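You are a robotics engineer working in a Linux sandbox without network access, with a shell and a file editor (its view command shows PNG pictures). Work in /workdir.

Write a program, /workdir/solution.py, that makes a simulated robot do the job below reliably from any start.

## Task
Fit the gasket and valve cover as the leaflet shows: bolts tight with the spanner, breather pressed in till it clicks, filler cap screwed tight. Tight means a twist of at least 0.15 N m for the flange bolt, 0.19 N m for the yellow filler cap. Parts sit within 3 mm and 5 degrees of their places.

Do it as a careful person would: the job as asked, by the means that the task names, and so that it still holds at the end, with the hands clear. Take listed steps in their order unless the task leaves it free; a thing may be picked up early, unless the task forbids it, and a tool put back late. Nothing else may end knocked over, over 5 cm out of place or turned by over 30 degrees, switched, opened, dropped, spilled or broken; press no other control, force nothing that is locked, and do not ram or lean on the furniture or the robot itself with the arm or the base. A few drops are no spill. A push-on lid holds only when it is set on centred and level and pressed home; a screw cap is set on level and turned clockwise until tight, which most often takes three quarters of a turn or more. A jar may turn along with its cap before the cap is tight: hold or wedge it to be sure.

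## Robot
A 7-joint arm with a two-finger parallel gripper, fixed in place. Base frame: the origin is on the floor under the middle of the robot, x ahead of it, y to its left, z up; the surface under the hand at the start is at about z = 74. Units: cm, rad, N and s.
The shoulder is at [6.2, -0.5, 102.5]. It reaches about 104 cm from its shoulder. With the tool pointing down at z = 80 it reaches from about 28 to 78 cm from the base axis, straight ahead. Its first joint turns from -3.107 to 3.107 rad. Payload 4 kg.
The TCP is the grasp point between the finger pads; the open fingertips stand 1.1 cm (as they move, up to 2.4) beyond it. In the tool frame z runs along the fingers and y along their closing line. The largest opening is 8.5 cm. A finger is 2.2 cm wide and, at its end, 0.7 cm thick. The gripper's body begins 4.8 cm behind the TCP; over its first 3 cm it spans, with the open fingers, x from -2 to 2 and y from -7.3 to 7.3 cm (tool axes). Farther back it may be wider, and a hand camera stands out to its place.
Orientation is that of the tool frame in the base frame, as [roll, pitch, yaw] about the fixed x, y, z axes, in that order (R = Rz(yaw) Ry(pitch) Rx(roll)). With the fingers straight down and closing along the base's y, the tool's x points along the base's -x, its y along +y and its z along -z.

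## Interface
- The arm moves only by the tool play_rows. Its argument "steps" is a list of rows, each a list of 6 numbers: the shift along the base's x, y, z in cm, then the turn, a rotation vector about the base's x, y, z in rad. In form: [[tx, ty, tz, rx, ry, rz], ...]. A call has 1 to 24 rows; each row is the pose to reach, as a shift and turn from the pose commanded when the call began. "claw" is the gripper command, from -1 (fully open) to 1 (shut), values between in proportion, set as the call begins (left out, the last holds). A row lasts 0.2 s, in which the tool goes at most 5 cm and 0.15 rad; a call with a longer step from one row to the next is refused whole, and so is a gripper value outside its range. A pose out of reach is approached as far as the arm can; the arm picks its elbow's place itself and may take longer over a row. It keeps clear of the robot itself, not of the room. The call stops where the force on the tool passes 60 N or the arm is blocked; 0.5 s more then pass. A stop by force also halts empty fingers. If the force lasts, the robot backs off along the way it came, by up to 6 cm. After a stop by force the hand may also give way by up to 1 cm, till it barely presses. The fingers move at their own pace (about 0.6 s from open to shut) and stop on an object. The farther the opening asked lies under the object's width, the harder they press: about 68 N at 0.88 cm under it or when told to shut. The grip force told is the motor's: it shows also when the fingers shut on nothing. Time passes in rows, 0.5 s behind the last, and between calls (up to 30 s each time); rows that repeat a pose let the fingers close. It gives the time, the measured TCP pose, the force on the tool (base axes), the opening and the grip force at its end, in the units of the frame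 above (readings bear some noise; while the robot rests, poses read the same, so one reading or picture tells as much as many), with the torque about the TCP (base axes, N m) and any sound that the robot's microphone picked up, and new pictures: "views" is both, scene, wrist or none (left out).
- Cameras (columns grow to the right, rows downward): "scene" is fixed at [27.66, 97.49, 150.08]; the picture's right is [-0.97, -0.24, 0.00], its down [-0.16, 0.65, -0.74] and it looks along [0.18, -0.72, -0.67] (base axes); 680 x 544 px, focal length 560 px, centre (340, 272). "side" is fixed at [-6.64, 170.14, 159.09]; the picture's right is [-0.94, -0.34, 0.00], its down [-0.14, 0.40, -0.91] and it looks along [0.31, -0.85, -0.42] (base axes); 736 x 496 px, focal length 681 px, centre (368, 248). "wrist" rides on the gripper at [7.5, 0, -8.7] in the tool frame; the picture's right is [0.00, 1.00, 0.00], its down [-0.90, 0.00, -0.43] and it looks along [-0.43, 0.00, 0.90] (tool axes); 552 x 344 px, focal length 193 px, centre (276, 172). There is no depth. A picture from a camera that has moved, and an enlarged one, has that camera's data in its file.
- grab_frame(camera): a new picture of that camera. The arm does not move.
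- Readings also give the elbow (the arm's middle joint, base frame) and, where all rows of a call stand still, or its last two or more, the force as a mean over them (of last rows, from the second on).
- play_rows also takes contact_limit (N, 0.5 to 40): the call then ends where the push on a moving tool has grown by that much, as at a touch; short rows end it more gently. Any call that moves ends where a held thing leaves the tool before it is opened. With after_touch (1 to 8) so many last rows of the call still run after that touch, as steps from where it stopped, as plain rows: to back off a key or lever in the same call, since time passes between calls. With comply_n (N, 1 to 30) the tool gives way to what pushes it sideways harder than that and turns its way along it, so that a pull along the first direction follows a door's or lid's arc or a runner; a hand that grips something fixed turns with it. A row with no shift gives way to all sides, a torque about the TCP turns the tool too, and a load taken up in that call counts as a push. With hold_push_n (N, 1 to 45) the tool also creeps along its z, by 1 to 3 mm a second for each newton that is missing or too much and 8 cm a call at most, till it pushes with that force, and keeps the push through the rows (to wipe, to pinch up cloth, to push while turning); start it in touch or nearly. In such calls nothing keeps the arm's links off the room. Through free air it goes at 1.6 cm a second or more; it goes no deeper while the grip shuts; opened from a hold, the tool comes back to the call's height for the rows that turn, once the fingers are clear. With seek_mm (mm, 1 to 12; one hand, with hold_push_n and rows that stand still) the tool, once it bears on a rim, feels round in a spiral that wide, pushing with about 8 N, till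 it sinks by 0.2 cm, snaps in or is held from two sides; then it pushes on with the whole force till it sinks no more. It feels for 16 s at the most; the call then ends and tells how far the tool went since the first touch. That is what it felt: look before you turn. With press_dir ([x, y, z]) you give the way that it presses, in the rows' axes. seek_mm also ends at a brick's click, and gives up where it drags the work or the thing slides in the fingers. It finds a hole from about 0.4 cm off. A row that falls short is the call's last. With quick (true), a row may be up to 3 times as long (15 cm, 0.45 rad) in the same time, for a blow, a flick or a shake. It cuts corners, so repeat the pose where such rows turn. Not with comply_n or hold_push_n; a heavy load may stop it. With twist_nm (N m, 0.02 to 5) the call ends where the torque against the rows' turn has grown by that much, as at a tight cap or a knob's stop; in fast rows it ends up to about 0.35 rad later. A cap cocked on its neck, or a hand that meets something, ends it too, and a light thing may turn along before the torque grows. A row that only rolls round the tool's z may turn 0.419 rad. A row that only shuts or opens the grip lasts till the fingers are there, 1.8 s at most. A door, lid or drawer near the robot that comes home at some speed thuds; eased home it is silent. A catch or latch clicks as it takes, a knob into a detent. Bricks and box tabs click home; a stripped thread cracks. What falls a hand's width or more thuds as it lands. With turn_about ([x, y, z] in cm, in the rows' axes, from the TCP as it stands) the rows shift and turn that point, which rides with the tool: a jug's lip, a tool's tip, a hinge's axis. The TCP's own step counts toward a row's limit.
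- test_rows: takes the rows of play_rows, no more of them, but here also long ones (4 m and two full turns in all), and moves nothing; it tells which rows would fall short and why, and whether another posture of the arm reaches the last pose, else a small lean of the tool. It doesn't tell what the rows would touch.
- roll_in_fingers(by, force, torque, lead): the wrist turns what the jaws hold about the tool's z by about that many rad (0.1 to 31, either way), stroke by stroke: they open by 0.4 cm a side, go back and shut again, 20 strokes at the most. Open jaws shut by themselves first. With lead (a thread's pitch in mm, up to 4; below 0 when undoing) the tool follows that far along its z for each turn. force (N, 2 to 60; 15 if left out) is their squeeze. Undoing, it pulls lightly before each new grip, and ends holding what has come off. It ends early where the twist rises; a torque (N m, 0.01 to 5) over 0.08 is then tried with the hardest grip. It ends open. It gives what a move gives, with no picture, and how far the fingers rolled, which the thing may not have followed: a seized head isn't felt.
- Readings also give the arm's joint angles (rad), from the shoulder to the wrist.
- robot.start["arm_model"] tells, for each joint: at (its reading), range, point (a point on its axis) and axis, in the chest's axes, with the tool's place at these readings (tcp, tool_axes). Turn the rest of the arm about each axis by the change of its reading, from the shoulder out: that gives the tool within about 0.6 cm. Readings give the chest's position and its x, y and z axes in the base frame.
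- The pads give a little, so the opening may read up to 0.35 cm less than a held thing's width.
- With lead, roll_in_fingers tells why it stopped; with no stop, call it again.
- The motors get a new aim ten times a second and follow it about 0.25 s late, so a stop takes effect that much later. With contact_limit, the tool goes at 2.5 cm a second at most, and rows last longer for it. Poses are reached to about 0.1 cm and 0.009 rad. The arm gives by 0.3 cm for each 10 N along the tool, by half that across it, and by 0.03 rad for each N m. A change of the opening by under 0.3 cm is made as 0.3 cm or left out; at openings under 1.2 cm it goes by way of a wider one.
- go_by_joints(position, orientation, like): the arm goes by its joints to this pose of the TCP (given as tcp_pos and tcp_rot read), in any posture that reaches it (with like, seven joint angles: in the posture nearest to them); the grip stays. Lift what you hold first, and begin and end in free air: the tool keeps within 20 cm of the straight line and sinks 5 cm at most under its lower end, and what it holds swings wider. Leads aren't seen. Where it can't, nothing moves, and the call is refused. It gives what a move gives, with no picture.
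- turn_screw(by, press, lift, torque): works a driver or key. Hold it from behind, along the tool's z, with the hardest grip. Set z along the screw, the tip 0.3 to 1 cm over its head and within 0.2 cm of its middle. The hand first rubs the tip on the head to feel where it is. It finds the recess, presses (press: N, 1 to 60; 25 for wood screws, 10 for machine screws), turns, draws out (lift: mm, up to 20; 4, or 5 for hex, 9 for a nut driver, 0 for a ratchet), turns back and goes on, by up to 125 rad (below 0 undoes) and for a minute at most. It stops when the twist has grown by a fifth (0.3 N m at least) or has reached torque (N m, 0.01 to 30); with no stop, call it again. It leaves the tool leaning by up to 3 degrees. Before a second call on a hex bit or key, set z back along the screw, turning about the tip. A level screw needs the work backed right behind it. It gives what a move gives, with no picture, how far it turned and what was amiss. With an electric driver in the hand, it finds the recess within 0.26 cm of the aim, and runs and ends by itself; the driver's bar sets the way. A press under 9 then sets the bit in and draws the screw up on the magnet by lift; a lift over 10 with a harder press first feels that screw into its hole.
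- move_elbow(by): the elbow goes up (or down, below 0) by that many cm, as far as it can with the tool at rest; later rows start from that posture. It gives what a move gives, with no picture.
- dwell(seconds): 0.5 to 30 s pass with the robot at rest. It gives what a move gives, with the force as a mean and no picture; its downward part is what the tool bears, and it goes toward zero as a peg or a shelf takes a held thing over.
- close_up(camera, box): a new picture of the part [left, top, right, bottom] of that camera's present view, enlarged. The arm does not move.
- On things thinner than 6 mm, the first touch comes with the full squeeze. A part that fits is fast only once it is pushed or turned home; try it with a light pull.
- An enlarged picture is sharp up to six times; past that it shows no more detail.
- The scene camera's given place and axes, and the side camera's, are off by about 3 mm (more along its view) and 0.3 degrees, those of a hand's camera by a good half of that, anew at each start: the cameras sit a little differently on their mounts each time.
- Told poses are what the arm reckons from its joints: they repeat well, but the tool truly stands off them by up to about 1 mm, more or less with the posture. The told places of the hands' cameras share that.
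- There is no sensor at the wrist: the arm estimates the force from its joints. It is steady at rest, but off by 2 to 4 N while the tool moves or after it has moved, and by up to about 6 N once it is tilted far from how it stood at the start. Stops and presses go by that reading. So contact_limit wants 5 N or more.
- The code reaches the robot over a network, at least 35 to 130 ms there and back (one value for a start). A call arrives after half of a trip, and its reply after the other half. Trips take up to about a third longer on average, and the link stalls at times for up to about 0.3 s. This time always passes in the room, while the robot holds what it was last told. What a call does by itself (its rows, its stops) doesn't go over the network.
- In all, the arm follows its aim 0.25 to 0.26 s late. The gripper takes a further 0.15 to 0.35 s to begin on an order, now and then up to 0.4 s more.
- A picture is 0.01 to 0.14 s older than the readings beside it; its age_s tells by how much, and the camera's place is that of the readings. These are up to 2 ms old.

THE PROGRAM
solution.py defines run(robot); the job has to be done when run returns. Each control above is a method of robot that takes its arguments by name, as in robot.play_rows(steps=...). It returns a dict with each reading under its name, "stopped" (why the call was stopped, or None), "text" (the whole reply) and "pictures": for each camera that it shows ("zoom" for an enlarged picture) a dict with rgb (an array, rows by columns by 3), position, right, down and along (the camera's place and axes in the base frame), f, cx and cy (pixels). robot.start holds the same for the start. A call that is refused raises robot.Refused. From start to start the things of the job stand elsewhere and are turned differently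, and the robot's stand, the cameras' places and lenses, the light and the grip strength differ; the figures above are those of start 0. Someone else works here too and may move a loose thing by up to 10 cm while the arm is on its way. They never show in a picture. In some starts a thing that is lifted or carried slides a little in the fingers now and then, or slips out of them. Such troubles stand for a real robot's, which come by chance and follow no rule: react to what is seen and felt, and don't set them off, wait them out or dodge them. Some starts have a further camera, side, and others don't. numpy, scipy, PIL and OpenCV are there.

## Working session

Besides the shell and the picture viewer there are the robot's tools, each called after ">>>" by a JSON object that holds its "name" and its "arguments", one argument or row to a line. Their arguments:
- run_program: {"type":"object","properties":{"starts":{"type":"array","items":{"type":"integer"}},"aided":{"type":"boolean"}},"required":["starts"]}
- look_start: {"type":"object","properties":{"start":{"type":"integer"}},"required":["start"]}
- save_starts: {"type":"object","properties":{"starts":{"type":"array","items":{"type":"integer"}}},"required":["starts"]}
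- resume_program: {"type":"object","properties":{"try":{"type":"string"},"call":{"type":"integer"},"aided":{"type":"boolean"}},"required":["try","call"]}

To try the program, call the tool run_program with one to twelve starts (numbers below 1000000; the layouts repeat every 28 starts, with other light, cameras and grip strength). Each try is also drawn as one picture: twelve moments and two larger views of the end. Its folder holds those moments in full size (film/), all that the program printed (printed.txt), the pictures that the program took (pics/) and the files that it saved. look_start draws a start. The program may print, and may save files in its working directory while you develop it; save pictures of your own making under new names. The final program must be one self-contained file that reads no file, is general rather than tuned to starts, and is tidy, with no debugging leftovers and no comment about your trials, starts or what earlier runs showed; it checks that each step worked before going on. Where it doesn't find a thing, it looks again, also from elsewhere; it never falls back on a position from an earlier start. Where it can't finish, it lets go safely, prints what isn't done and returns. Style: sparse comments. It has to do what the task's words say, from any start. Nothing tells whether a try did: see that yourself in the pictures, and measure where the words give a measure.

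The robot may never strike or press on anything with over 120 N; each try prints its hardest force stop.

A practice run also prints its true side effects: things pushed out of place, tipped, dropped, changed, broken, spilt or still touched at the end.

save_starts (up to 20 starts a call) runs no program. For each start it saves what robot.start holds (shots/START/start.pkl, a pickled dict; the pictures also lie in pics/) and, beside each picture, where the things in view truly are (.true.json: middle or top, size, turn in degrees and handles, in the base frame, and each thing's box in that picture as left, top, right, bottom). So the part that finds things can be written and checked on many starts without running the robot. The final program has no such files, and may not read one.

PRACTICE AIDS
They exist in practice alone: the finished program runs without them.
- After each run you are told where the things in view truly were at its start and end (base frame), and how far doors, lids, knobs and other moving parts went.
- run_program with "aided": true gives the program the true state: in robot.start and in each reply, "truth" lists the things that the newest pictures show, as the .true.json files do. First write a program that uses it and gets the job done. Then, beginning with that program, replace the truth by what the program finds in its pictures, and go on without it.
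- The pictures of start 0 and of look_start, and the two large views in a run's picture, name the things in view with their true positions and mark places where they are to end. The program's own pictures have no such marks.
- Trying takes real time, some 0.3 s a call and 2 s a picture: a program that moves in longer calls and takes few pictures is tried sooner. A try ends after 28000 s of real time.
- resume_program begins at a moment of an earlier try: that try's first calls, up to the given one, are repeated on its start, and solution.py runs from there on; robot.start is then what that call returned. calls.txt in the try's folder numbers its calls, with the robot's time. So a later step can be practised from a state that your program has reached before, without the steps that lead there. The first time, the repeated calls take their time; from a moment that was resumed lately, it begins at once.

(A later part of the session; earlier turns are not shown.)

```bash
cd /workdir && ls && cat build.sh && wc -l src/*.py && cat src/a_base.py src/b_arm.py
```

```text
build.sh
dev
exp
pics
runs
shots
solution.py
src
start0
#!/bin/bash
# build.sh exp.py [run_dir_prefix mark]
cd /workdir
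cat $(ls src/[a-y]_*.py) src/z_dev.py $1 > solution.py
if [ -n "$2" ]; then d=$(ls -d runs/$2* | head -1); echo "STATE = $(cat $d/state_$3.txt)" >> solution.py; echo $d $(grep "MARK $3 " $d/log.txt); fi
python3 -c "exec(open('/workdir/solution.py').read())" && date
  110 src/a_base.py
  293 src/b_arm.py
  200 src/c_fit.py
  142 src/d_parts.py
   96 src/e_see.py
  117 src/f_bench.py
  128 src/g_holds.py
   53 src/h_job.py
   75 src/z_dev.py
 1214 total
from functools import lru_cache

import numpy as np
import cv2
from scipy.optimize import least_squares, minimize
from scipy.ndimage import gaussian_filter
from scipy.spatial.transform import Rotation

X, Y, Z = np.eye(3)


# ---------------------------------------------------------------- geometry

def unit(v):
    v = np.asarray(v, float)
    return v / np.linalg.norm(v, axis=-1, keepdims=True)


def wrap(a, period=2 * np.pi):
    return (a + period / 2) % period - period / 2


def rot(v):
    return cv2.Rodrigues(np.asarray(v, float))[0]


def rotvec(R):
    return Rotation.from_matrix(R).as_rotvec()


def heading(a):
    return np.array([np.cos(a), np.sin(a), 0.0])


def bearing(v):
    return float(np.arctan2(v[1], v[0]))


class Pose:
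    def __init__(self, p=(0, 0, 0), R=None):
        self.p = np.array(p, float)
        self.R = np.eye(3) if R is None else np.array(R, float)

    def __mul__(self, other):
        return Pose(self(other.p), self.R @ other.R)

    def __call__(self, points):
        return np.asarray(points, float) @ self.R.T + self.p

    def inv(self):
        return Pose(-self.R.T @ self.p, self.R.T)

    def shifted(self, d):
        return Pose(self.p + d, self.R)

    def at_height(self, z):
        return Pose([self.p[0], self.p[1], z], self.R)

    def turned(self, v, about=None):
        about = self.p if about is None else np.asarray(about, float)
        R = rot(v)
        return Pose(about + R @ (self.p - about), R @ self.R)

    @property
    def yaw(self):
        return bearing(self.R[:, 0])


def flat(p, yaw):
    return Pose(p, rot(Z * yaw))


def down(p, yaw):
    """Fingers straight down, the hand camera standing out towards yaw."""
    x = heading(yaw)
    return Pose(p, np.column_stack([x, np.cross(-Z, x), -Z]))


class View:
    def __init__(self, picture, correction=None):
        axes = np.column_stack([picture[k] for k in ("right", "down", "along")])
        u, _, vt = np.linalg.svd(axes)
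        self.told = Pose(picture["position"], u @ vt)
        self.pose = self.told if correction is None else self.told * correction
        self.f = float(picture["f"])
        self.c = np.array([picture["cx"], picture["cy"]], float) - 0.5
        self.rgb = np.ascontiguousarray(picture["rgb"], dtype=np.uint8)
        self.size = np.array(self.rgb.shape[1::-1])

    def project(self, points):
        q = (np.asarray(points, float) - self.pose.p) @ self.pose.R
        return self.c + self.f * q[..., :2] / np.maximum(q[..., 2:], 0.1)

    def ray(self, uv):
        q = (np.asarray(uv, float) - self.c) / self.f
        return unit(np.concatenate([q, np.ones_like(q[..., :1])], -1) @ self.pose.R.T)

    def on_level(self, uv, z):
        d = self.ray(uv)
        return self.pose.p + d * (z - self.pose.p[2]) / d[..., 2:]

    def inside(self, uv, margin=0):
        return np.all((uv >= margin) & (uv <= self.size - 1 - margin), axis=-1)

    def plan(self, frame, half, step):
        """The picture redrawn on the xy plane of frame: columns along x, rows along y."""
        xs, ys = (np.arange(-round(h / step), round(h / step) + 1) * step for h in half)
        gx, gy = np.meshgrid(xs, ys)
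        uv = self.project(frame(np.stack([gx, gy, 0 * gx], -1))).astype(np.float32)
        return cv2.remap(self.rgb, uv[..., 0], uv[..., 1], cv2.INTER_LINEAR), self.inside(uv)


# ---------------------------------------------------------------- the arm's shape

SHOULDER = np.array([6.0, 0.0, 102.47])
UPPER_ARM = np.array([0.0, -1.18, 42.07])
FOREARM = np.array([0.0, 1.30, 31.44])
HAND_LENGTH = 30.94
JOINT_LOW = np.array([-3.05, -2.19, -3.05, 0.15, -3.05, -2.04, -3.05])
JOINT_HIGH = np.array([3.05, 2.19, 3.05, 2.53, 3.05, 2.04, 3.05])
FULLY_OPEN = 8.5


class Trouble(Exception):
    pass


def fingertip(width):
    """How far the fingertips stand beyond the TCP at this opening."""
    return np.sqrt(5.71 ** 2 - (width / 2 - 0.62) ** 2) - 3.32


def forward(q):
    R = rot(Z * q[0]) @ rot(Y * q[1])
    elbow = SHOULDER + R @ UPPER_ARM
    R = R @ rot(-Z * q[2]) @ rot(Y * q[3])
    wrist = elbow + R @ FOREARM
    R = R @ rot(-Z * q[4]) @ rot(Y * q[5]) @ rot(Z * (np.pi - q[6]))
    return elbow, wrist, Pose(wrist + R[:, 2] * HAND_LENGTH, R)


def inverse(pose, swivel):
    """The postures that reach pose with the third joint at swivel."""
    w = pose.p - pose.R[:, 2] * HAND_LENGTH - SHOULDER
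    twist = rot(-Z * swivel)
    u = UPPER_ARM @ twist
    k = (w @ w - u @ u - FOREARM @ FOREARM) / 2 - u[1] * FOREARM[1]
    k /= FOREARM[2] * np.hypot(u[0], u[2])
    if abs(k) > 1:
        return []
    bend = np.arctan2(u[0], u[2]) + np.arccos(k)
    lower = twist @ rot(Y * bend)
    v = UPPER_ARM + lower @ FOREARM
    out = w[0] ** 2 + w[1] ** 2 - v[1] ** 2
    if out <= 0:
        return []
    q1 = bearing(w) - np.arctan2(v[1], np.sqrt(out))
    q2 = np.arctan2(np.sqrt(out), w[2]) - np.arctan2(v[0], v[2])
    W = (rot(Z * q1) @ rot(Y * q2) @ lower).T @ pose.R
    q5, q6 = -np.arctan2(W[1, 2], W[0, 2]), np.arccos(np.clip(W[2, 2], -1, 1))
    q7 = np.pi - np.arctan2(W[2, 1], -W[2, 0])
    return [wrap(np.array([q1, q2, swivel, bend, q5 + flip, sign * q6, q7 + flip]))
            for flip, sign in ((0, 1), (np.pi, -1))]


def slack(q):
    return min((q - JOINT_LOW).min(), (JOINT_HIGH - q).min())


def awkwardness(q):
    room = np.minimum(q - JOINT_LOW, JOINT_HIGH - q)
    return (0.6 * abs(q[2]) + 12 * np.sum(np.maximum(0.45 - room, 0) ** 2)
            + 30 * max(0.3 - abs(q[5]), 0) ** 2 + 0.15 * abs(q[4]))


def posture(pose, margin=0.12):
    """The easiest posture for pose, or None."""
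    best = None
    for swivel in (0, 0.35, -0.35, 0.7, -0.7, 1.1, -1.1):
        if best is not None and awkwardness(best) < 0.6 * abs(swivel):
            break
        for q in inverse(pose, swivel):
            if slack(q) > margin and (best is None or awkwardness(q) < awkwardness(best)):
                best = q
    return best


def follow(q, poses, margin=0.06):
    """The posture after passing through poses from q, or None where a joint runs out."""
    for pose in poses:
        options = inverse(pose, q[2])
        if not options:
            return None
        nearest = min(options, key=lambda o: np.abs(o - q).max())
        if np.abs(nearest - q).max() > 1.0 or slack(nearest) < margin:
            return None
        q = nearest
    return q


def between(a, b, n):
    d, v = b.p - a.p, rotvec(b.R @ a.R.T)
    return [a.turned(v * k / n).shifted(d * k / n) for k in range(1, n + 1)]


def balls(xs, ys, zs, radius):
    points = np.stack(np.meshgrid(xs, ys, zs), -1).reshape(-1, 3)
    return np.column_stack([points, np.full(len(points), radius)])


def carried(pose, spheres):
    return np.column_stack([pose(spheres[:, :3]), spheres[:, 3]])


HAND_BODY = np.vstack([
    balls([0], [-2, 0, 2], [-6.8], 2.1), balls([0], [0], [-9.5, -12], 4.0),
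    balls([0], [0], [-16, -20, -24, -28], 4.9), balls([8.1], [0], [-10], 2.1),
    balls([5.5], [0], [-11.3], 1.2), balls([-5], [0], [-9.4, -11], 2.2),
    balls([5.5], [-3, 0, 3], [-16.5, -19], 2.6)])


@lru_cache(maxsize=64)
def hand_spheres(width):
    """Spheres (x, y, z, radius) that fill the hand, in the tool frame."""
    h, tip, sides = width / 2, fingertip(width), np.array([-1, 1])
    knuckle, hinge = np.array([h + 2.5, tip - 5.0]), np.array([5.5 + 0.25 * h, -6.4])
    parts = [HAND_BODY,
             balls(np.linspace(-0.77, 0.77, 5), sides * (h + 0.33), tip - np.arange(0.33, 3.8, 0.45), 0.33),
             balls([-0.4, 0.4], sides * (h + 0.95), tip - np.arange(1.05, 4, 0.5), 0.37),
             balls([-1.2, 0, 1.2], sides * (h + 0.8), [tip - 4.5, tip - 5.7], 0.8)]
    for t in np.linspace(0, 1, 5):
        y, z = knuckle + t * (hinge - knuckle)
        parts.append(balls(sides * (0.6 + 0.4 * t), sides * y, [z], 0.85 + 0.25 * t))
    parts.append(balls([-0.8, 0.8], sides * (4.5 + 0.35 * h), [-8.2], 1.4))
    return np.vstack(parts)


class Boxes:
    """Obstacles, each given as a frame and two opposite corners in it."""

    def __init__(self, items):
        self.centre = np.array([f((np.array(lo) + hi) / 2) for f, lo, hi in items])
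        self.half = np.array([(np.array(hi) - lo) / 2 for _, lo, hi in items])
        self.R = np.array([f.R for f, _, _ in items])

    def gaps(self, spheres):
        d = np.abs((spheres[None, :, :3] - self.centre[:, None]) @ self.R) - self.half[:, None]
        d = np.linalg.norm(np.maximum(d, 0), axis=2) + np.minimum(d.max(2), 0)
        return d.min(0) - spheres[:, 3]

    def to_hand(self, pose, width):
        return self.gaps(carried(pose, hand_spheres(round(width, 1)))).min()

    def to_arm(self, q, spheres):
        elbow, wrist, tool = forward(q)
        links = np.column_stack([np.linspace(elbow, wrist, 7), np.full(7, 6.0)])
        return self.gaps(np.vstack([carried(tool, spheres), links])).min()


# ---------------------------------------------------------------- moving and looking

class Arm:
    def __init__(self, robot):
        self.robot = robot
        self.note(robot.start)
        self.aim = self.pose
        self.cameras = {name: View(p) for name, p in robot.start["pictures"].items()}
        self.told_mount = self.pose.inv() * self.cameras["wrist"].told
        self.correction = {name: Pose() for name in self.cameras}
        self.gain = {name: np.ones(3) for name in self.cameras}

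    @property
    def mount(self):
        return self.told_mount * self.correction["wrist"]

    def note(self, reply):
        self.reply = reply
        self.pose = Pose(reply["tcp_pos"], Rotation.from_euler("xyz", reply["tcp_rot"]).as_matrix())
        self.q = np.array(reply["joint angles"])
        self.opening = reply["opening"]
        self.force, self.torque = np.array(reply["ft_force"]), np.array(reply["torque"])
        return reply

    def call(self, name, **arguments):
        reply = self.note(getattr(self.robot, name)(**arguments))
        self.aim = self.pose
        return reply

    def play(self, poses, **options):
        """Runs through poses, one to a row; returns why it stopped, or None."""
        for first in range(0, len(poses), 24):
            part = poses[first:first + 24]
            steps = [np.r_[p.p - self.aim.p, rotvec(p.R @ self.aim.R.T)].tolist() for p in part]
            reply = self.note(self.robot.play_rows(steps=steps, **options))
            self.aim = part[-1]
            short = "out of reach" in reply["text"]
            if reply["stopped"] or short or "hold_push_n" in options or "comply_n" in options:
                self.aim = self.pose
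            if reply["stopped"] or short:
                return reply["stopped"] or "out of reach"
        return None

    def line(self, goal, step=2.5, turn=0.12, **options):
        n = max(np.linalg.norm(goal.p - self.aim.p) / step,
                np.linalg.norm(rotvec(goal.R @ self.aim.R.T)) / turn, 1)
        return self.play(between(self.aim, goal, int(np.ceil(n))) + [goal], **options)

    def shift(self, d, **options):
        return self.line(self.aim.shifted(d), **options)

    def settle(self, goal, tip=(0, 0, 2), **options):
        """Goes to goal and trims the aim until the point tip of the tool is there."""
        stop = self.line(goal, **options)
        for _ in range(2):
            miss = goal(tip) - self.pose(tip)
            if stop or np.abs(miss).max() < 0.06:
                break
            stop = self.play([self.aim.shifted(np.clip(miss, -0.2, 0.2))] * 2)
        return stop

    def grip(self, width):
        self.play([self.aim] * 3, claw=float(np.clip(1 - 2 * width / FULLY_OPEN, -1, 1)))
        return self.opening

    def swing(self, goal, q):
        angles = Rotation.from_matrix(goal.R).as_euler("xyz")
        reply = self.call("go_by_joints", position=goal.p.tolist(), orientation=angles.tolist(), like=q.tolist())
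        if reply["stopped"]:
            raise Trouble("the arm was stopped on its way: %s" % reply["stopped"])
        self.aim = goal

    def go(self, goal, obstacles, q=None, load=None):
        """Travels to goal clear of the obstacles, rising at either end as far as needed."""
        q = posture(goal) if q is None else q
        if q is None:
            raise Trouble("a pose is out of reach")
        spheres = hand_spheres(round(self.opening, 1))
        if load is not None:
            spheres = np.vstack([spheres, load])

        def raised(pose, at, height):
            inwards = -heading(bearing(pose.p - SHOULDER))
            for pull in (0, 0.25, -0.25, 0.6):
                up = pose.shifted(height * (Z + pull * inwards))
                there = follow(at, between(pose, up, 3), 0.02) if height else at
                if there is not None:
                    return height, up, there, obstacles.to_arm(there, spheres)
            return None

        starts, ends = ([r for r in (raised(p, at, h) for h in (0, 5, 10, 16, 24, 32)) if r]
                        for p, at in ((self.aim, self.q), (goal, q)))
        routes = sorted(((a, b) for a in starts for b in ends), key=lambda r: r[0][0] + r[1][0])
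        for (rise, start, q0, gap0), (drop, end, q1, gap1) in routes:
            way = np.linalg.norm(end.p - start.p) + 10 * np.abs(q1 - q0).max()
            ts = np.linspace(0, 1, int(way / 2) + 3)
            wanted = np.minimum(3.0, np.minimum(gap0 + 0.15 * way * ts, gap1 + 0.15 * way * (1 - ts)) - 0.3)
            if any(obstacles.to_arm(q0 + t * (q1 - q0), spheres) < w for t, w in zip(ts, wanted)):
                continue
            if rise and self.line(start):
                raise Trouble("the arm could not rise")
            if np.abs(q1 - q0).max() < 0.25:
                self.line(end)
            else:
                try:
                    self.swing(end, q1)
                except self.robot.Refused as refusal:
                    print("refused", refusal)  # DEV
                    n = int(np.abs(q1 - q0).sum() / 0.1 + way / 4) + 1
                    self.play([forward(q0 + t * (q1 - q0))[2] for t in np.linspace(0, 1, n + 1)[1:]] + [end])
            if drop:
                self.line(goal)
            if np.linalg.norm(self.pose.p - goal.p) > 0.5 or np.linalg.norm(rotvec(self.pose.R @ goal.R.T)) > 0.05:
                raise Trouble("the arm did not reach its pose")
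            return
        raise Trouble("there is no clear way for the arm")

    def snap(self, points, camera="wrist", margin=0.0):
        """An enlarged picture that shows the points with margin (cm) around them."""
        view = self.cameras[camera]
        view.pose = self.pose * self.mount if camera == "wrist" else view.told * self.correction[camera]
        points = np.atleast_2d(points)
        uv = np.clip(view.project(points) + 0.5, 0, view.size)
        pad = margin * view.f / max(((points - view.pose.p) @ view.pose.R[:, 2]).min(), 3)
        low, high = uv.min(0) - pad, uv.max(0) + pad
        half = view.size * np.clip(((high - low) / view.size).max(), 1 / 6, 1) / 2
        middle = np.clip((low + high) / 2, half, view.size - half)
        box = [int(round(v)) for v in np.r_[middle - half, middle + half]]
        reply = self.robot.close_up(camera=camera, box=box)
        view = View(reply["pictures"]["zoom"], self.correction[camera])
        view.rgb = np.clip(view.rgb * self.gain[camera], 0, 255).astype(np.uint8)
        view.tool, view.opening = self.pose, self.opening
        dev_picture(reply, view, camera)  # DEV
        return view

    def eye(self, target, distance, yaw, slant=0.0, ahead=0.14):
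        """The tool pose from which the hand camera sees target clear of the fingers.

        The sight line leans by slant from the vertical, back towards the robot.
        """
        sight = np.array([-np.sin(ahead), 0, np.cos(ahead)])
        pose = down(np.zeros(3), yaw).turned(np.cross(heading(yaw), Z) * ahead)
        pose = pose.turned(np.cross(heading(bearing(target - SHOULDER)), Z) * slant)
        return pose.shifted(target - pose(self.mount.p + distance * sight))
```

```bash
cd /workdir && cat src/c_fit.py src/d_parts.py
```

```text
# ---------------------------------------------------------------- fitting shapes to pictures

def circle(centre, radius, n=32, axis=2):
    a = np.arange(n) * 2 * np.pi / n
    return np.roll(np.column_stack([np.cos(a), np.sin(a), 0 * a]), axis + 1, 1) * radius + centre


def cuboid(low, high, bevel=0.0):
    corners = np.stack(np.meshgrid(*zip(low, high)), -1).reshape(-1, 3).astype(float)
    if not bevel:
        return corners
    inward = np.sign(corners.mean(0) - corners) * bevel
    outs = unit([[1, 0, 0], [0, 1, 0], [0, 0, 1], [1, 1, 0], [1, 0, 1], [0, 1, 1], [1, 1, 1]])
    return np.vstack([corners + inward * (1 - out) for out in outs])


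def post(x, y, profile, n=32):
    """An upright solid of revolution from (height, radius) pairs."""
    return np.vstack([circle([x, y, z], r, n) for z, r in profile])


def rod(profile, n=32):
    """A solid of revolution round x from (x, radius) pairs."""
    return np.vstack([circle([x, 0, 0], r, n, 0) for x, r in profile])


class Shape:
    """Convex pieces that stand out by cue, and the rims of holes that stand out by rim_cue."""

    def __init__(self, pieces=(), cue=None, rims=(), rim_cue=None):
        self.pieces, self.cue, self.rims, self.rim_cue = list(pieces), cue, list(rims), rim_cue
        self.points = np.vstack(self.pieces + self.rims)
        self.middle = (self.points.min(0) + self.points.max(0)) / 2

    def placed(self, pose):
        return [pose(piece) for piece in self.pieces]

    def moved(self, pose):
        return Shape(self.placed(pose), self.cue, [pose(rim) for rim in self.rims], self.rim_cue)


def shadow(view, pieces, grow=0):
    """The part of the picture that convex pieces cover."""
    mask = np.zeros(view.rgb.shape[:2], np.uint8)
    for piece in pieces:
        uv = np.clip(view.project(piece), -2e4, 2e4)
        cv2.fillConvexPoly(mask, cv2.convexHull(np.round(uv * 16).astype(np.int32)), 1, shift=4)
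    return cv2.dilate(mask, np.ones((2 * grow + 1,) * 2, np.uint8)) > 0


def sample(image, uv):
    """Values of a picture at a grid of places, which has two axes before the last."""
    uv = uv.astype(np.float32)
    return cv2.remap(image, uv[..., 0], uv[..., 1], cv2.INTER_LINEAR, borderMode=cv2.BORDER_REPLICATE)


def lookup(mask, uv):
    at = np.clip(np.round(uv), 0, np.array(mask.shape[1::-1]) - 1).astype(int)
    return mask[at[..., 1], at[..., 0]]


def outline(view, pose, pieces):
    """Points on the outline of the pieces, and the outward normals in the picture."""
    points, normals = [], []
    for piece in pieces:
        uv = view.project(pose(piece))
        loop = cv2.convexHull(uv.astype(np.float32), returnPoints=False)[:, 0]
        loop = np.r_[loop, loop[0]]
        sides = np.diff(uv[loop], axis=0)
        run = np.r_[0, np.cumsum(np.linalg.norm(sides, axis=1) + 1e-9)]
        n = int(np.clip(run[-1] / 4, 14, 300))
        at = (np.arange(n) + 0.5) * run[-1] / n
        points.append(np.column_stack([np.interp(at, run, piece[loop, k]) for k in range(3)]))
        normals.append(unit(sides[np.searchsorted(run, at) - 1][:, ::-1] * [1, -1] + 1e-9))
    points, normals = np.vstack(points), np.vstack(normals)
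    uv, body = view.project(pose(points)), shadow(view, [pose(piece) for piece in pieces])
    keep = view.inside(uv, 2) & ~lookup(body, uv + 2 * normals) & ~lookup(body, uv + 4 * normals)
    return points[keep], normals[keep]


class Edges:
    """Where a picture shows an edge near each outline point."""

    def __init__(self, view, image, pose, pieces, reach, hidden):
        points, normals = outline(view, pose, pieces)
        keep = ~lookup(hidden, view.project(pose(points)))
        self.view, self.points, self.normals = view, points[keep], normals[keep]
        self.found, self.weight, self.scale = np.zeros((0, 2)), np.zeros(0), 1.0
        if not keep.any():
            return
        world = pose(self.points)
        uv = view.project(world)
        self.scale = view.f / np.median((world - view.pose.p) @ view.pose.R[:, 2])
        span = float(np.clip(reach * self.scale, 2.5, 60))
        side = self.normals[:, None, ::-1] * [1, -1]

        def across(picture, middle, along):
            line = middle[:, None] + along[:, None] * self.normals[:, None]
            return sum(sample(picture, line + k * side).astype(np.float32) for k in (-1.5, -0.5, 0.5, 1.5)) / 4

        along = np.arange(-np.ceil(span) - 3, np.ceil(span) + 3.1, 0.5)
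        profile = across(image, uv, along)
        fall, drop = (profile[:, 6 - k:len(along) - 6 - k] - profile[:, 6 + k:len(along) - 6 + k] for k in (2, 5))
        if profile.ndim == 3:
            fall, drop = np.linalg.norm(fall, axis=2), np.linalg.norm(drop, axis=2)
        along, fall = along[7:-7], fall + 0.5 * drop
        peak = (fall[:, 1:-1] >= fall[:, :-2]) & (fall[:, 1:-1] > fall[:, 2:])
        liking = peak * np.sqrt(np.maximum(fall[:, 1:-1], 0)) * np.exp(-0.4 * (along / span) ** 2)
        rows, best = np.arange(len(uv)), liking.argmax(1)
        self.found = uv + along[best, None] * self.normals
        self.weight = np.clip(drop[rows, best + 1], 0, 1) ** 2 * (liking.max(1) > 0)

        # The edge lies where half of the outer colour is mixed in, whatever the shading inside.
        colours = across(view.rgb, self.found, np.arange(-3.25, 3.3, 0.5))
        inner, outer = colours[:, :2].mean(1), colours[:, -2:].mean(1)
        tone = unit(inner + 3)
        axis = outer - inner - 0.95 * tone * np.sum((outer - inner) * tone, 1, keepdims=True)
        mix = np.einsum("nkc,nc->nk", colours - inner[:, None], axis)
        mix /= np.sum((outer - inner) * axis, 1, keepdims=True) + 1e-3
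        self.found += np.clip(3.5 - 0.5 * np.clip(mix, 0, 1).sum(1, keepdims=True), -1.5, 1.5) * self.normals

    def misses(self, pose):
        return np.sum((self.view.project(pose(self.points)) - self.found) * self.normals, 1)


def nudge(x):
    return Pose(x[:3], rot(x[3:]))


class Fit:
    """The pose of a shape in some views; freedom is how far it may be off along and round its own axes.

    quality is the share of the outline that lies on an edge.
    """

    def __init__(self, views, shape, guess, freedom, reach=0.5, hiding=()):
        freedom = np.array(freedom, float)
        free = np.flatnonzero(freedom)
        layers = []
        for view in views:
            hidden = shadow(view, list(hiding) + finger_pieces(view.opening, view.tool), 4)
            if shape.cue is finger_cue:
                hidden[:] = False
            layers += [(view, cue(view.rgb).astype(np.float32), pieces, hidden)
                       for cue, pieces in ((shape.cue, shape.pieces), (shape.rim_cue, shape.rims)) if cue]
        x = np.zeros(6)
        for r in np.geomspace(reach, min(reach, 0.05), 6):
            self.edges = [Edges(view, image, guess * nudge(x), pieces, r, hidden)
                          for view, image, pieces, hidden in layers]
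            weight = np.concatenate([e.weight for e in self.edges])
            spread = np.concatenate([np.full(len(e.weight), max(0.3 * r * e.scale, 0.5)) for e in self.edges])
            for _ in range(4):
                miss = self.misses(guess * nudge(x)) / spread
                J = np.column_stack([(self.misses(guess * nudge(x + 1e-4 * np.eye(6)[k])) / spread - miss) / 1e-4
                                     for k in free])
                w = 0.25 * weight / (1 + miss ** 2 / 2) ** 2
                stiff = freedom[free] ** -2.0
                x[free] -= np.linalg.solve(J.T @ (w[:, None] * J) + np.diag(stiff), J.T @ (w * miss) + stiff * x[free])
        self.pose = guess * nudge(x)
        on_edge = (np.abs(self.misses(self.pose)) < 2.5 * spread) & (weight > 0.2)
        self.quality = on_edge.sum() / max(len(on_edge), 20)
        dev_fit(self, views)  # DEV

    def misses(self, pose):
        return np.concatenate([e.misses(pose) for e in self.edges])


def spot(view, shape, rest, cue, area, hiding=(), count=1):
    """Likely poses of a shape that lies as rest says, anywhere in area (frame, half sizes), best first."""
    frame, half = area
    pieces = shape.placed(rest)
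    low, high = np.vstack(pieces).min(0), np.vstack(pieces).max(0)
    middle, size = (low + high) / 2, np.linalg.norm((high - low)[:2])
    step = 0.25 if size > 20 else 0.1
    frame = frame.at_height(middle[2] + 0.2 * (high[2] - low[2]))
    xs, ys = (np.arange(-round(h / step), round(h / step) + 1) * step for h in half)
    uv = view.project(frame(np.stack(np.meshgrid(xs, ys, [0]), -1)[:, :, 0]))
    image = cue(view.rgb) * ~shadow(view, list(hiding) + finger_pieces(view.opening, view.tool), 2)
    plan = sample(image.astype(np.float32), uv) * view.inside(uv)
    n = int(size / 2 / step) + 7
    angles = np.arange(0, 2 * np.pi, min(0.17, 4 * step / size))
    best, turn = np.full(plan.shape, -1.0), np.zeros(plan.shape)
    for angle in angles:
        body = np.zeros((2 * n + 1,) * 2, np.uint8)
        for piece in pieces:
            xy = ((piece - middle) @ rot(Z * angle).T)[:, :2] / step + n
            cv2.fillConvexPoly(body, cv2.convexHull(np.round(xy * 16).astype(np.int32)), 1, shift=4)
        ring = cv2.dilate(body, cv2.getStructuringElement(cv2.MORPH_ELLIPSE, (11, 11))) - body
        score = cv2.filter2D(plan, -1, body / body.sum() - ring / ring.sum(), borderType=cv2.BORDER_CONSTANT)
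        turn[score > best], best = angle, np.maximum(best, score)
    found = []
    for _ in range(count):
        _, score, _, (col, row) = cv2.minMaxLoc(best)
        pose = frame * flat([xs[col], ys[row], middle[2] - frame.p[2]], turn[row, col]) * Pose(-middle) * rest
        found.append((score, pose))
        xy = ((np.vstack(pieces) - middle) @ rot(Z * turn[row, col]).T)[:, :2] / step + (col, row)
        cv2.fillConvexPoly(best, cv2.convexHull(np.round(xy).astype(np.int32)), -1)
    return found


# ---------------------------------------------------------------- how the things look

BENCH_COLOUR = np.array([0.430, 0.333, 0.237])


def ramp(x, zero, one):
    return np.clip((x - zero) / (one - zero), 0, 1)


def hues(rgb):
    """Logarithms of red over green and of green over blue."""
    c = np.log(cv2.GaussianBlur(rgb.astype(np.float32), (0, 0), 0.6) + 3)
    return c[..., 0] - c[..., 1], c[..., 1] - c[..., 2]


def brightness(rgb):
    level = cv2.GaussianBlur(rgb.astype(np.float32).mean(-1), (0, 0), 0.5)
    return level / (np.percentile(level[::4, ::4], 75) + 1)


def green_cue(rgb):
    u, v = hues(rgb)
    return ramp(u, -0.12, -0.35) * (v > -0.05)


def yellow_cue(rgb):
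    u, v = hues(rgb)
    return ramp(1 - 1.5 * np.exp(-v), 0.0, 0.3) * ramp(v - 1.3 * u, 0.02, 0.2)


def grey_cue(rgb):
    u, v = hues(rgb)
    return ramp(np.abs(u) + np.abs(v), 0.5, 0.15)


def metal_cue(rgb):
    return grey_cue(rgb) * ramp(brightness(rgb), 0.25, 0.5)


def black_cue(rgb):
    return grey_cue(rgb) * ramp(brightness(rgb), 0.95, 0.65)


def cork_cue(rgb):
    u, v = hues(rgb)
    return ramp(u + v, 0.66, 0.82) * ramp(v - u, 0.0, 0.1) * ramp(v - u, 0.5, 0.35)


def hole_cue(rgb):
    return -1.2 * np.log(brightness(rgb) + 0.35)


def finger_cue(rgb):
    return 2.0 * np.dstack(hues(rgb) + (0.5 * np.log(brightness(rgb) + 0.5),))


def any_edge(rgb):
    return 3.5 * np.dstack(hues(rgb) + (np.log(brightness(rgb) + 0.4),))


# ---------------------------------------------------------------- the things' shapes, in cm

def finger_pieces(width, pose):
    h, tip, pieces = width / 2, fingertip(width), []
    arc = np.linspace(0, np.pi / 2, 5)
    edge = [(s * (0.65 + 0.45 * np.cos(a)), tip - 0.45 + 0.45 * np.sin(a)) for s in (-1, 1) for a in arc]
    edge += [(-1.1, tip - 3.75), (1.1, tip - 3.75)]
    for side in (np.array([1, -1, 1]), np.ones(3)):
        pieces += [side * [(x, y, z) for x, z in edge for y in (h, h + 0.65)],
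                   side * np.vstack([cuboid((-0.75, h + 0.6, tip - 4), (0.75, h + 1.3, tip - 1.2)),
                                     cuboid((-0.75, h + 0.6, tip - 4), (0.75, h + 1.1, tip - 0.65))]),
                   side * cuboid((-1.4, h + 0.1, tip - 6.5), (1.4, h + 3.3, tip - 4.2)),
                   side * cuboid((-2.0, h + 0.1, tip - 8.0), (2.0, h + 1.4, tip - 3.8))]
    return [pose(piece) for piece in pieces]


BOLT_HOLES = np.array([[-6.4, 9.5], [6.4, -5.5], [-6.4, -9.5], [6.4, 5.5]])


def ears(low, high, radius=1.15):
    return [np.vstack([post(x, y, [(low, radius), (high, radius)], 24),
                       cuboid((0.7 * x, y - 0.95, low), (x, y + 0.95, high))]) for x, y in BOLT_HOLES]


HEAD_HEIGHT = 7.8
HEAD = Shape([cuboid((-5.5, -13, -6.5), (5.5, 13, 0), 0.2)] + ears(-2.0, 0, 1.12), metal_cue,
             [circle([x, y, 0], 0.37) for x, y in BOLT_HOLES], hole_cue)

GASKET_THICK = 0.3
GASKET = Shape([cuboid((-5.4, -12.9, 0), (-4.05, 12.9, 0.3)) * s for s in ([1, 1, 1], [-1, 1, 1])]
               + [cuboid((-5.4, 11.35, 0), (5.4, 12.9, 0.3)) * s for s in ([1, 1, 1], [1, -1, 1])]
               + ears(0, 0.3, 1.17), any_edge)

BOSS_HEIGHT = 3.6
FILLER = np.array([0.0, 8.1, 4.4])
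GROMMET = np.array([0.0, -8.6, 4.1])
COVER = Shape([cuboid((-4.55, -11.8, 0), (4.55, 11.8, 3.4), 0.2), cuboid((-5.4, -12.9, 0), (5.4, 12.9, 0.5), 0.15),
               cuboid((-2, -4.3, 3), (2, 3.7, 5.4), 0.2), post(*FILLER[:2], [(3, 2.1), (FILLER[2], 2.05)])]
              + ears(0, BOSS_HEIGHT - 0.05, 1.12), metal_cue,
              [circle([x, y, BOSS_HEIGHT - 0.05], 0.39) for x, y in BOLT_HOLES] + [circle(GROMMET, 1.03)], hole_cue)

# A bolt's x runs from the underside of its flange to its tip, the breather's from its shoulder down its spigot.
BOLT = Shape([rod([(-0.82, 0.574), (-0.1, 0.574)], 6), rod([(-0.12, 0.66), (0, 0.66)]),
              rod([(0, 0.28), (4.2, 0.28), (4.3, 0.19)])], yellow_cue)
BREATHER = Shape([rod([(-2.0, 0.91), (0, 0.91)]), rod([(0, 0.57), (1.05, 0.57), (1.2, 0.46)]),
                  rod([(-3.0, 0.42), (-1.9, 0.42)]), rod([(-3.4, 0.4), (-2.97, 0.5)])], black_cue)

CAP_RIM = np.array([(2.38 + 0.2 * np.cos(6 * a)) * heading(a) for a in np.radians(np.arange(-30, 31, 6))] + [(0, 0, 0)])
CAP = Shape([np.vstack([CAP_RIM + Z * 1.05, CAP_RIM + Z * 2.1]) @ rot(Z * k * np.pi / 3) for k in range(6)]
            + [cuboid((-2.2, -0.6, 2), (2.2, 0.6, 3.4), 0.2), post(0, 0, [(0, 1.5), (1, 1.5)])], yellow_cue)


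def face(outline, z):
    return np.array([(x, y, z) for x, y in outline])


# The spanner's origin lies between its open jaws, its shaft along -x. Its sides mirror the bench, so only tops count.
JAW_ANGLE = np.radians(15)
JAWS = [face(o, 0.23) * [1, s, 1] @ rot(Z * JAW_ANGLE).T for s in (-1, 1) for o in (
    [(-1.33, 0), (-1.25, 0.55), (-0.4, 1.05), (-0.58, 0.15), (-0.58, 0)], [(-0.58, 0.15), (-0.4, 1.05), (-0.05, 0.53)],
    [(-0.05, 0.53), (-0.4, 1.05), (0.25, 1.05), (0.95, 0.72), (1.0, 0.53)])]
SPANNER = Shape(JAWS + [face([(-14.1, -0.3), (-14.1, 0.3), (-1.1, 0.5), (-1.1, -0.5)], 0.18),
                        circle([-14.8, 0, 0.35], 0.77)], grey_cue)

LEAFLET = Shape([np.array([(x, y, z) for x, z in ((-9.65, 0), (2.7, 26.5)) for y in (-21, 21)])], any_edge)

BLOCK = Shape(rims=[circle([0, y, 0], 0.35) for y in (-6, -2, 2, 6)], rim_cue=hole_cue)


TABLE = 74.0
FLAT_FREEDOM = (1.0, 1.0, 0.05, 0.004, 0.004, 0.2)
# For each loose thing: its shape, how it lies, what makes it stand out and how freely it may lie.
LOOSE = {
    "cover": (COVER, Pose(Z * TABLE), metal_cue, FLAT_FREEDOM),
    "gasket": (GASKET, Pose(Z * (TABLE + 1.4)), cork_cue, (1.0, 1.0, 0.3, 0.02, 0.02, 0.2)),
    "cap": (CAP, Pose(Z * TABLE), yellow_cue, FLAT_FREEDOM),
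    "spanner": (SPANNER, Pose(Z * (TABLE + 1.8)), grey_cue, (1.0, 1.0, 0.2, 0.004, 0.01, 0.2)),
    "breather": (BREATHER, Pose(Z * (TABLE + 0.92)), black_cue, (1.0, 1.0, 0.05, 0, 0.01, 0.3)),
    "bolt": (BOLT, Pose(Z * (TABLE + 0.67), rot(Y * 0.09)), yellow_cue, (1.0, 1.0, 0.05, 0.4, 0.02, 0.3)),
}
```

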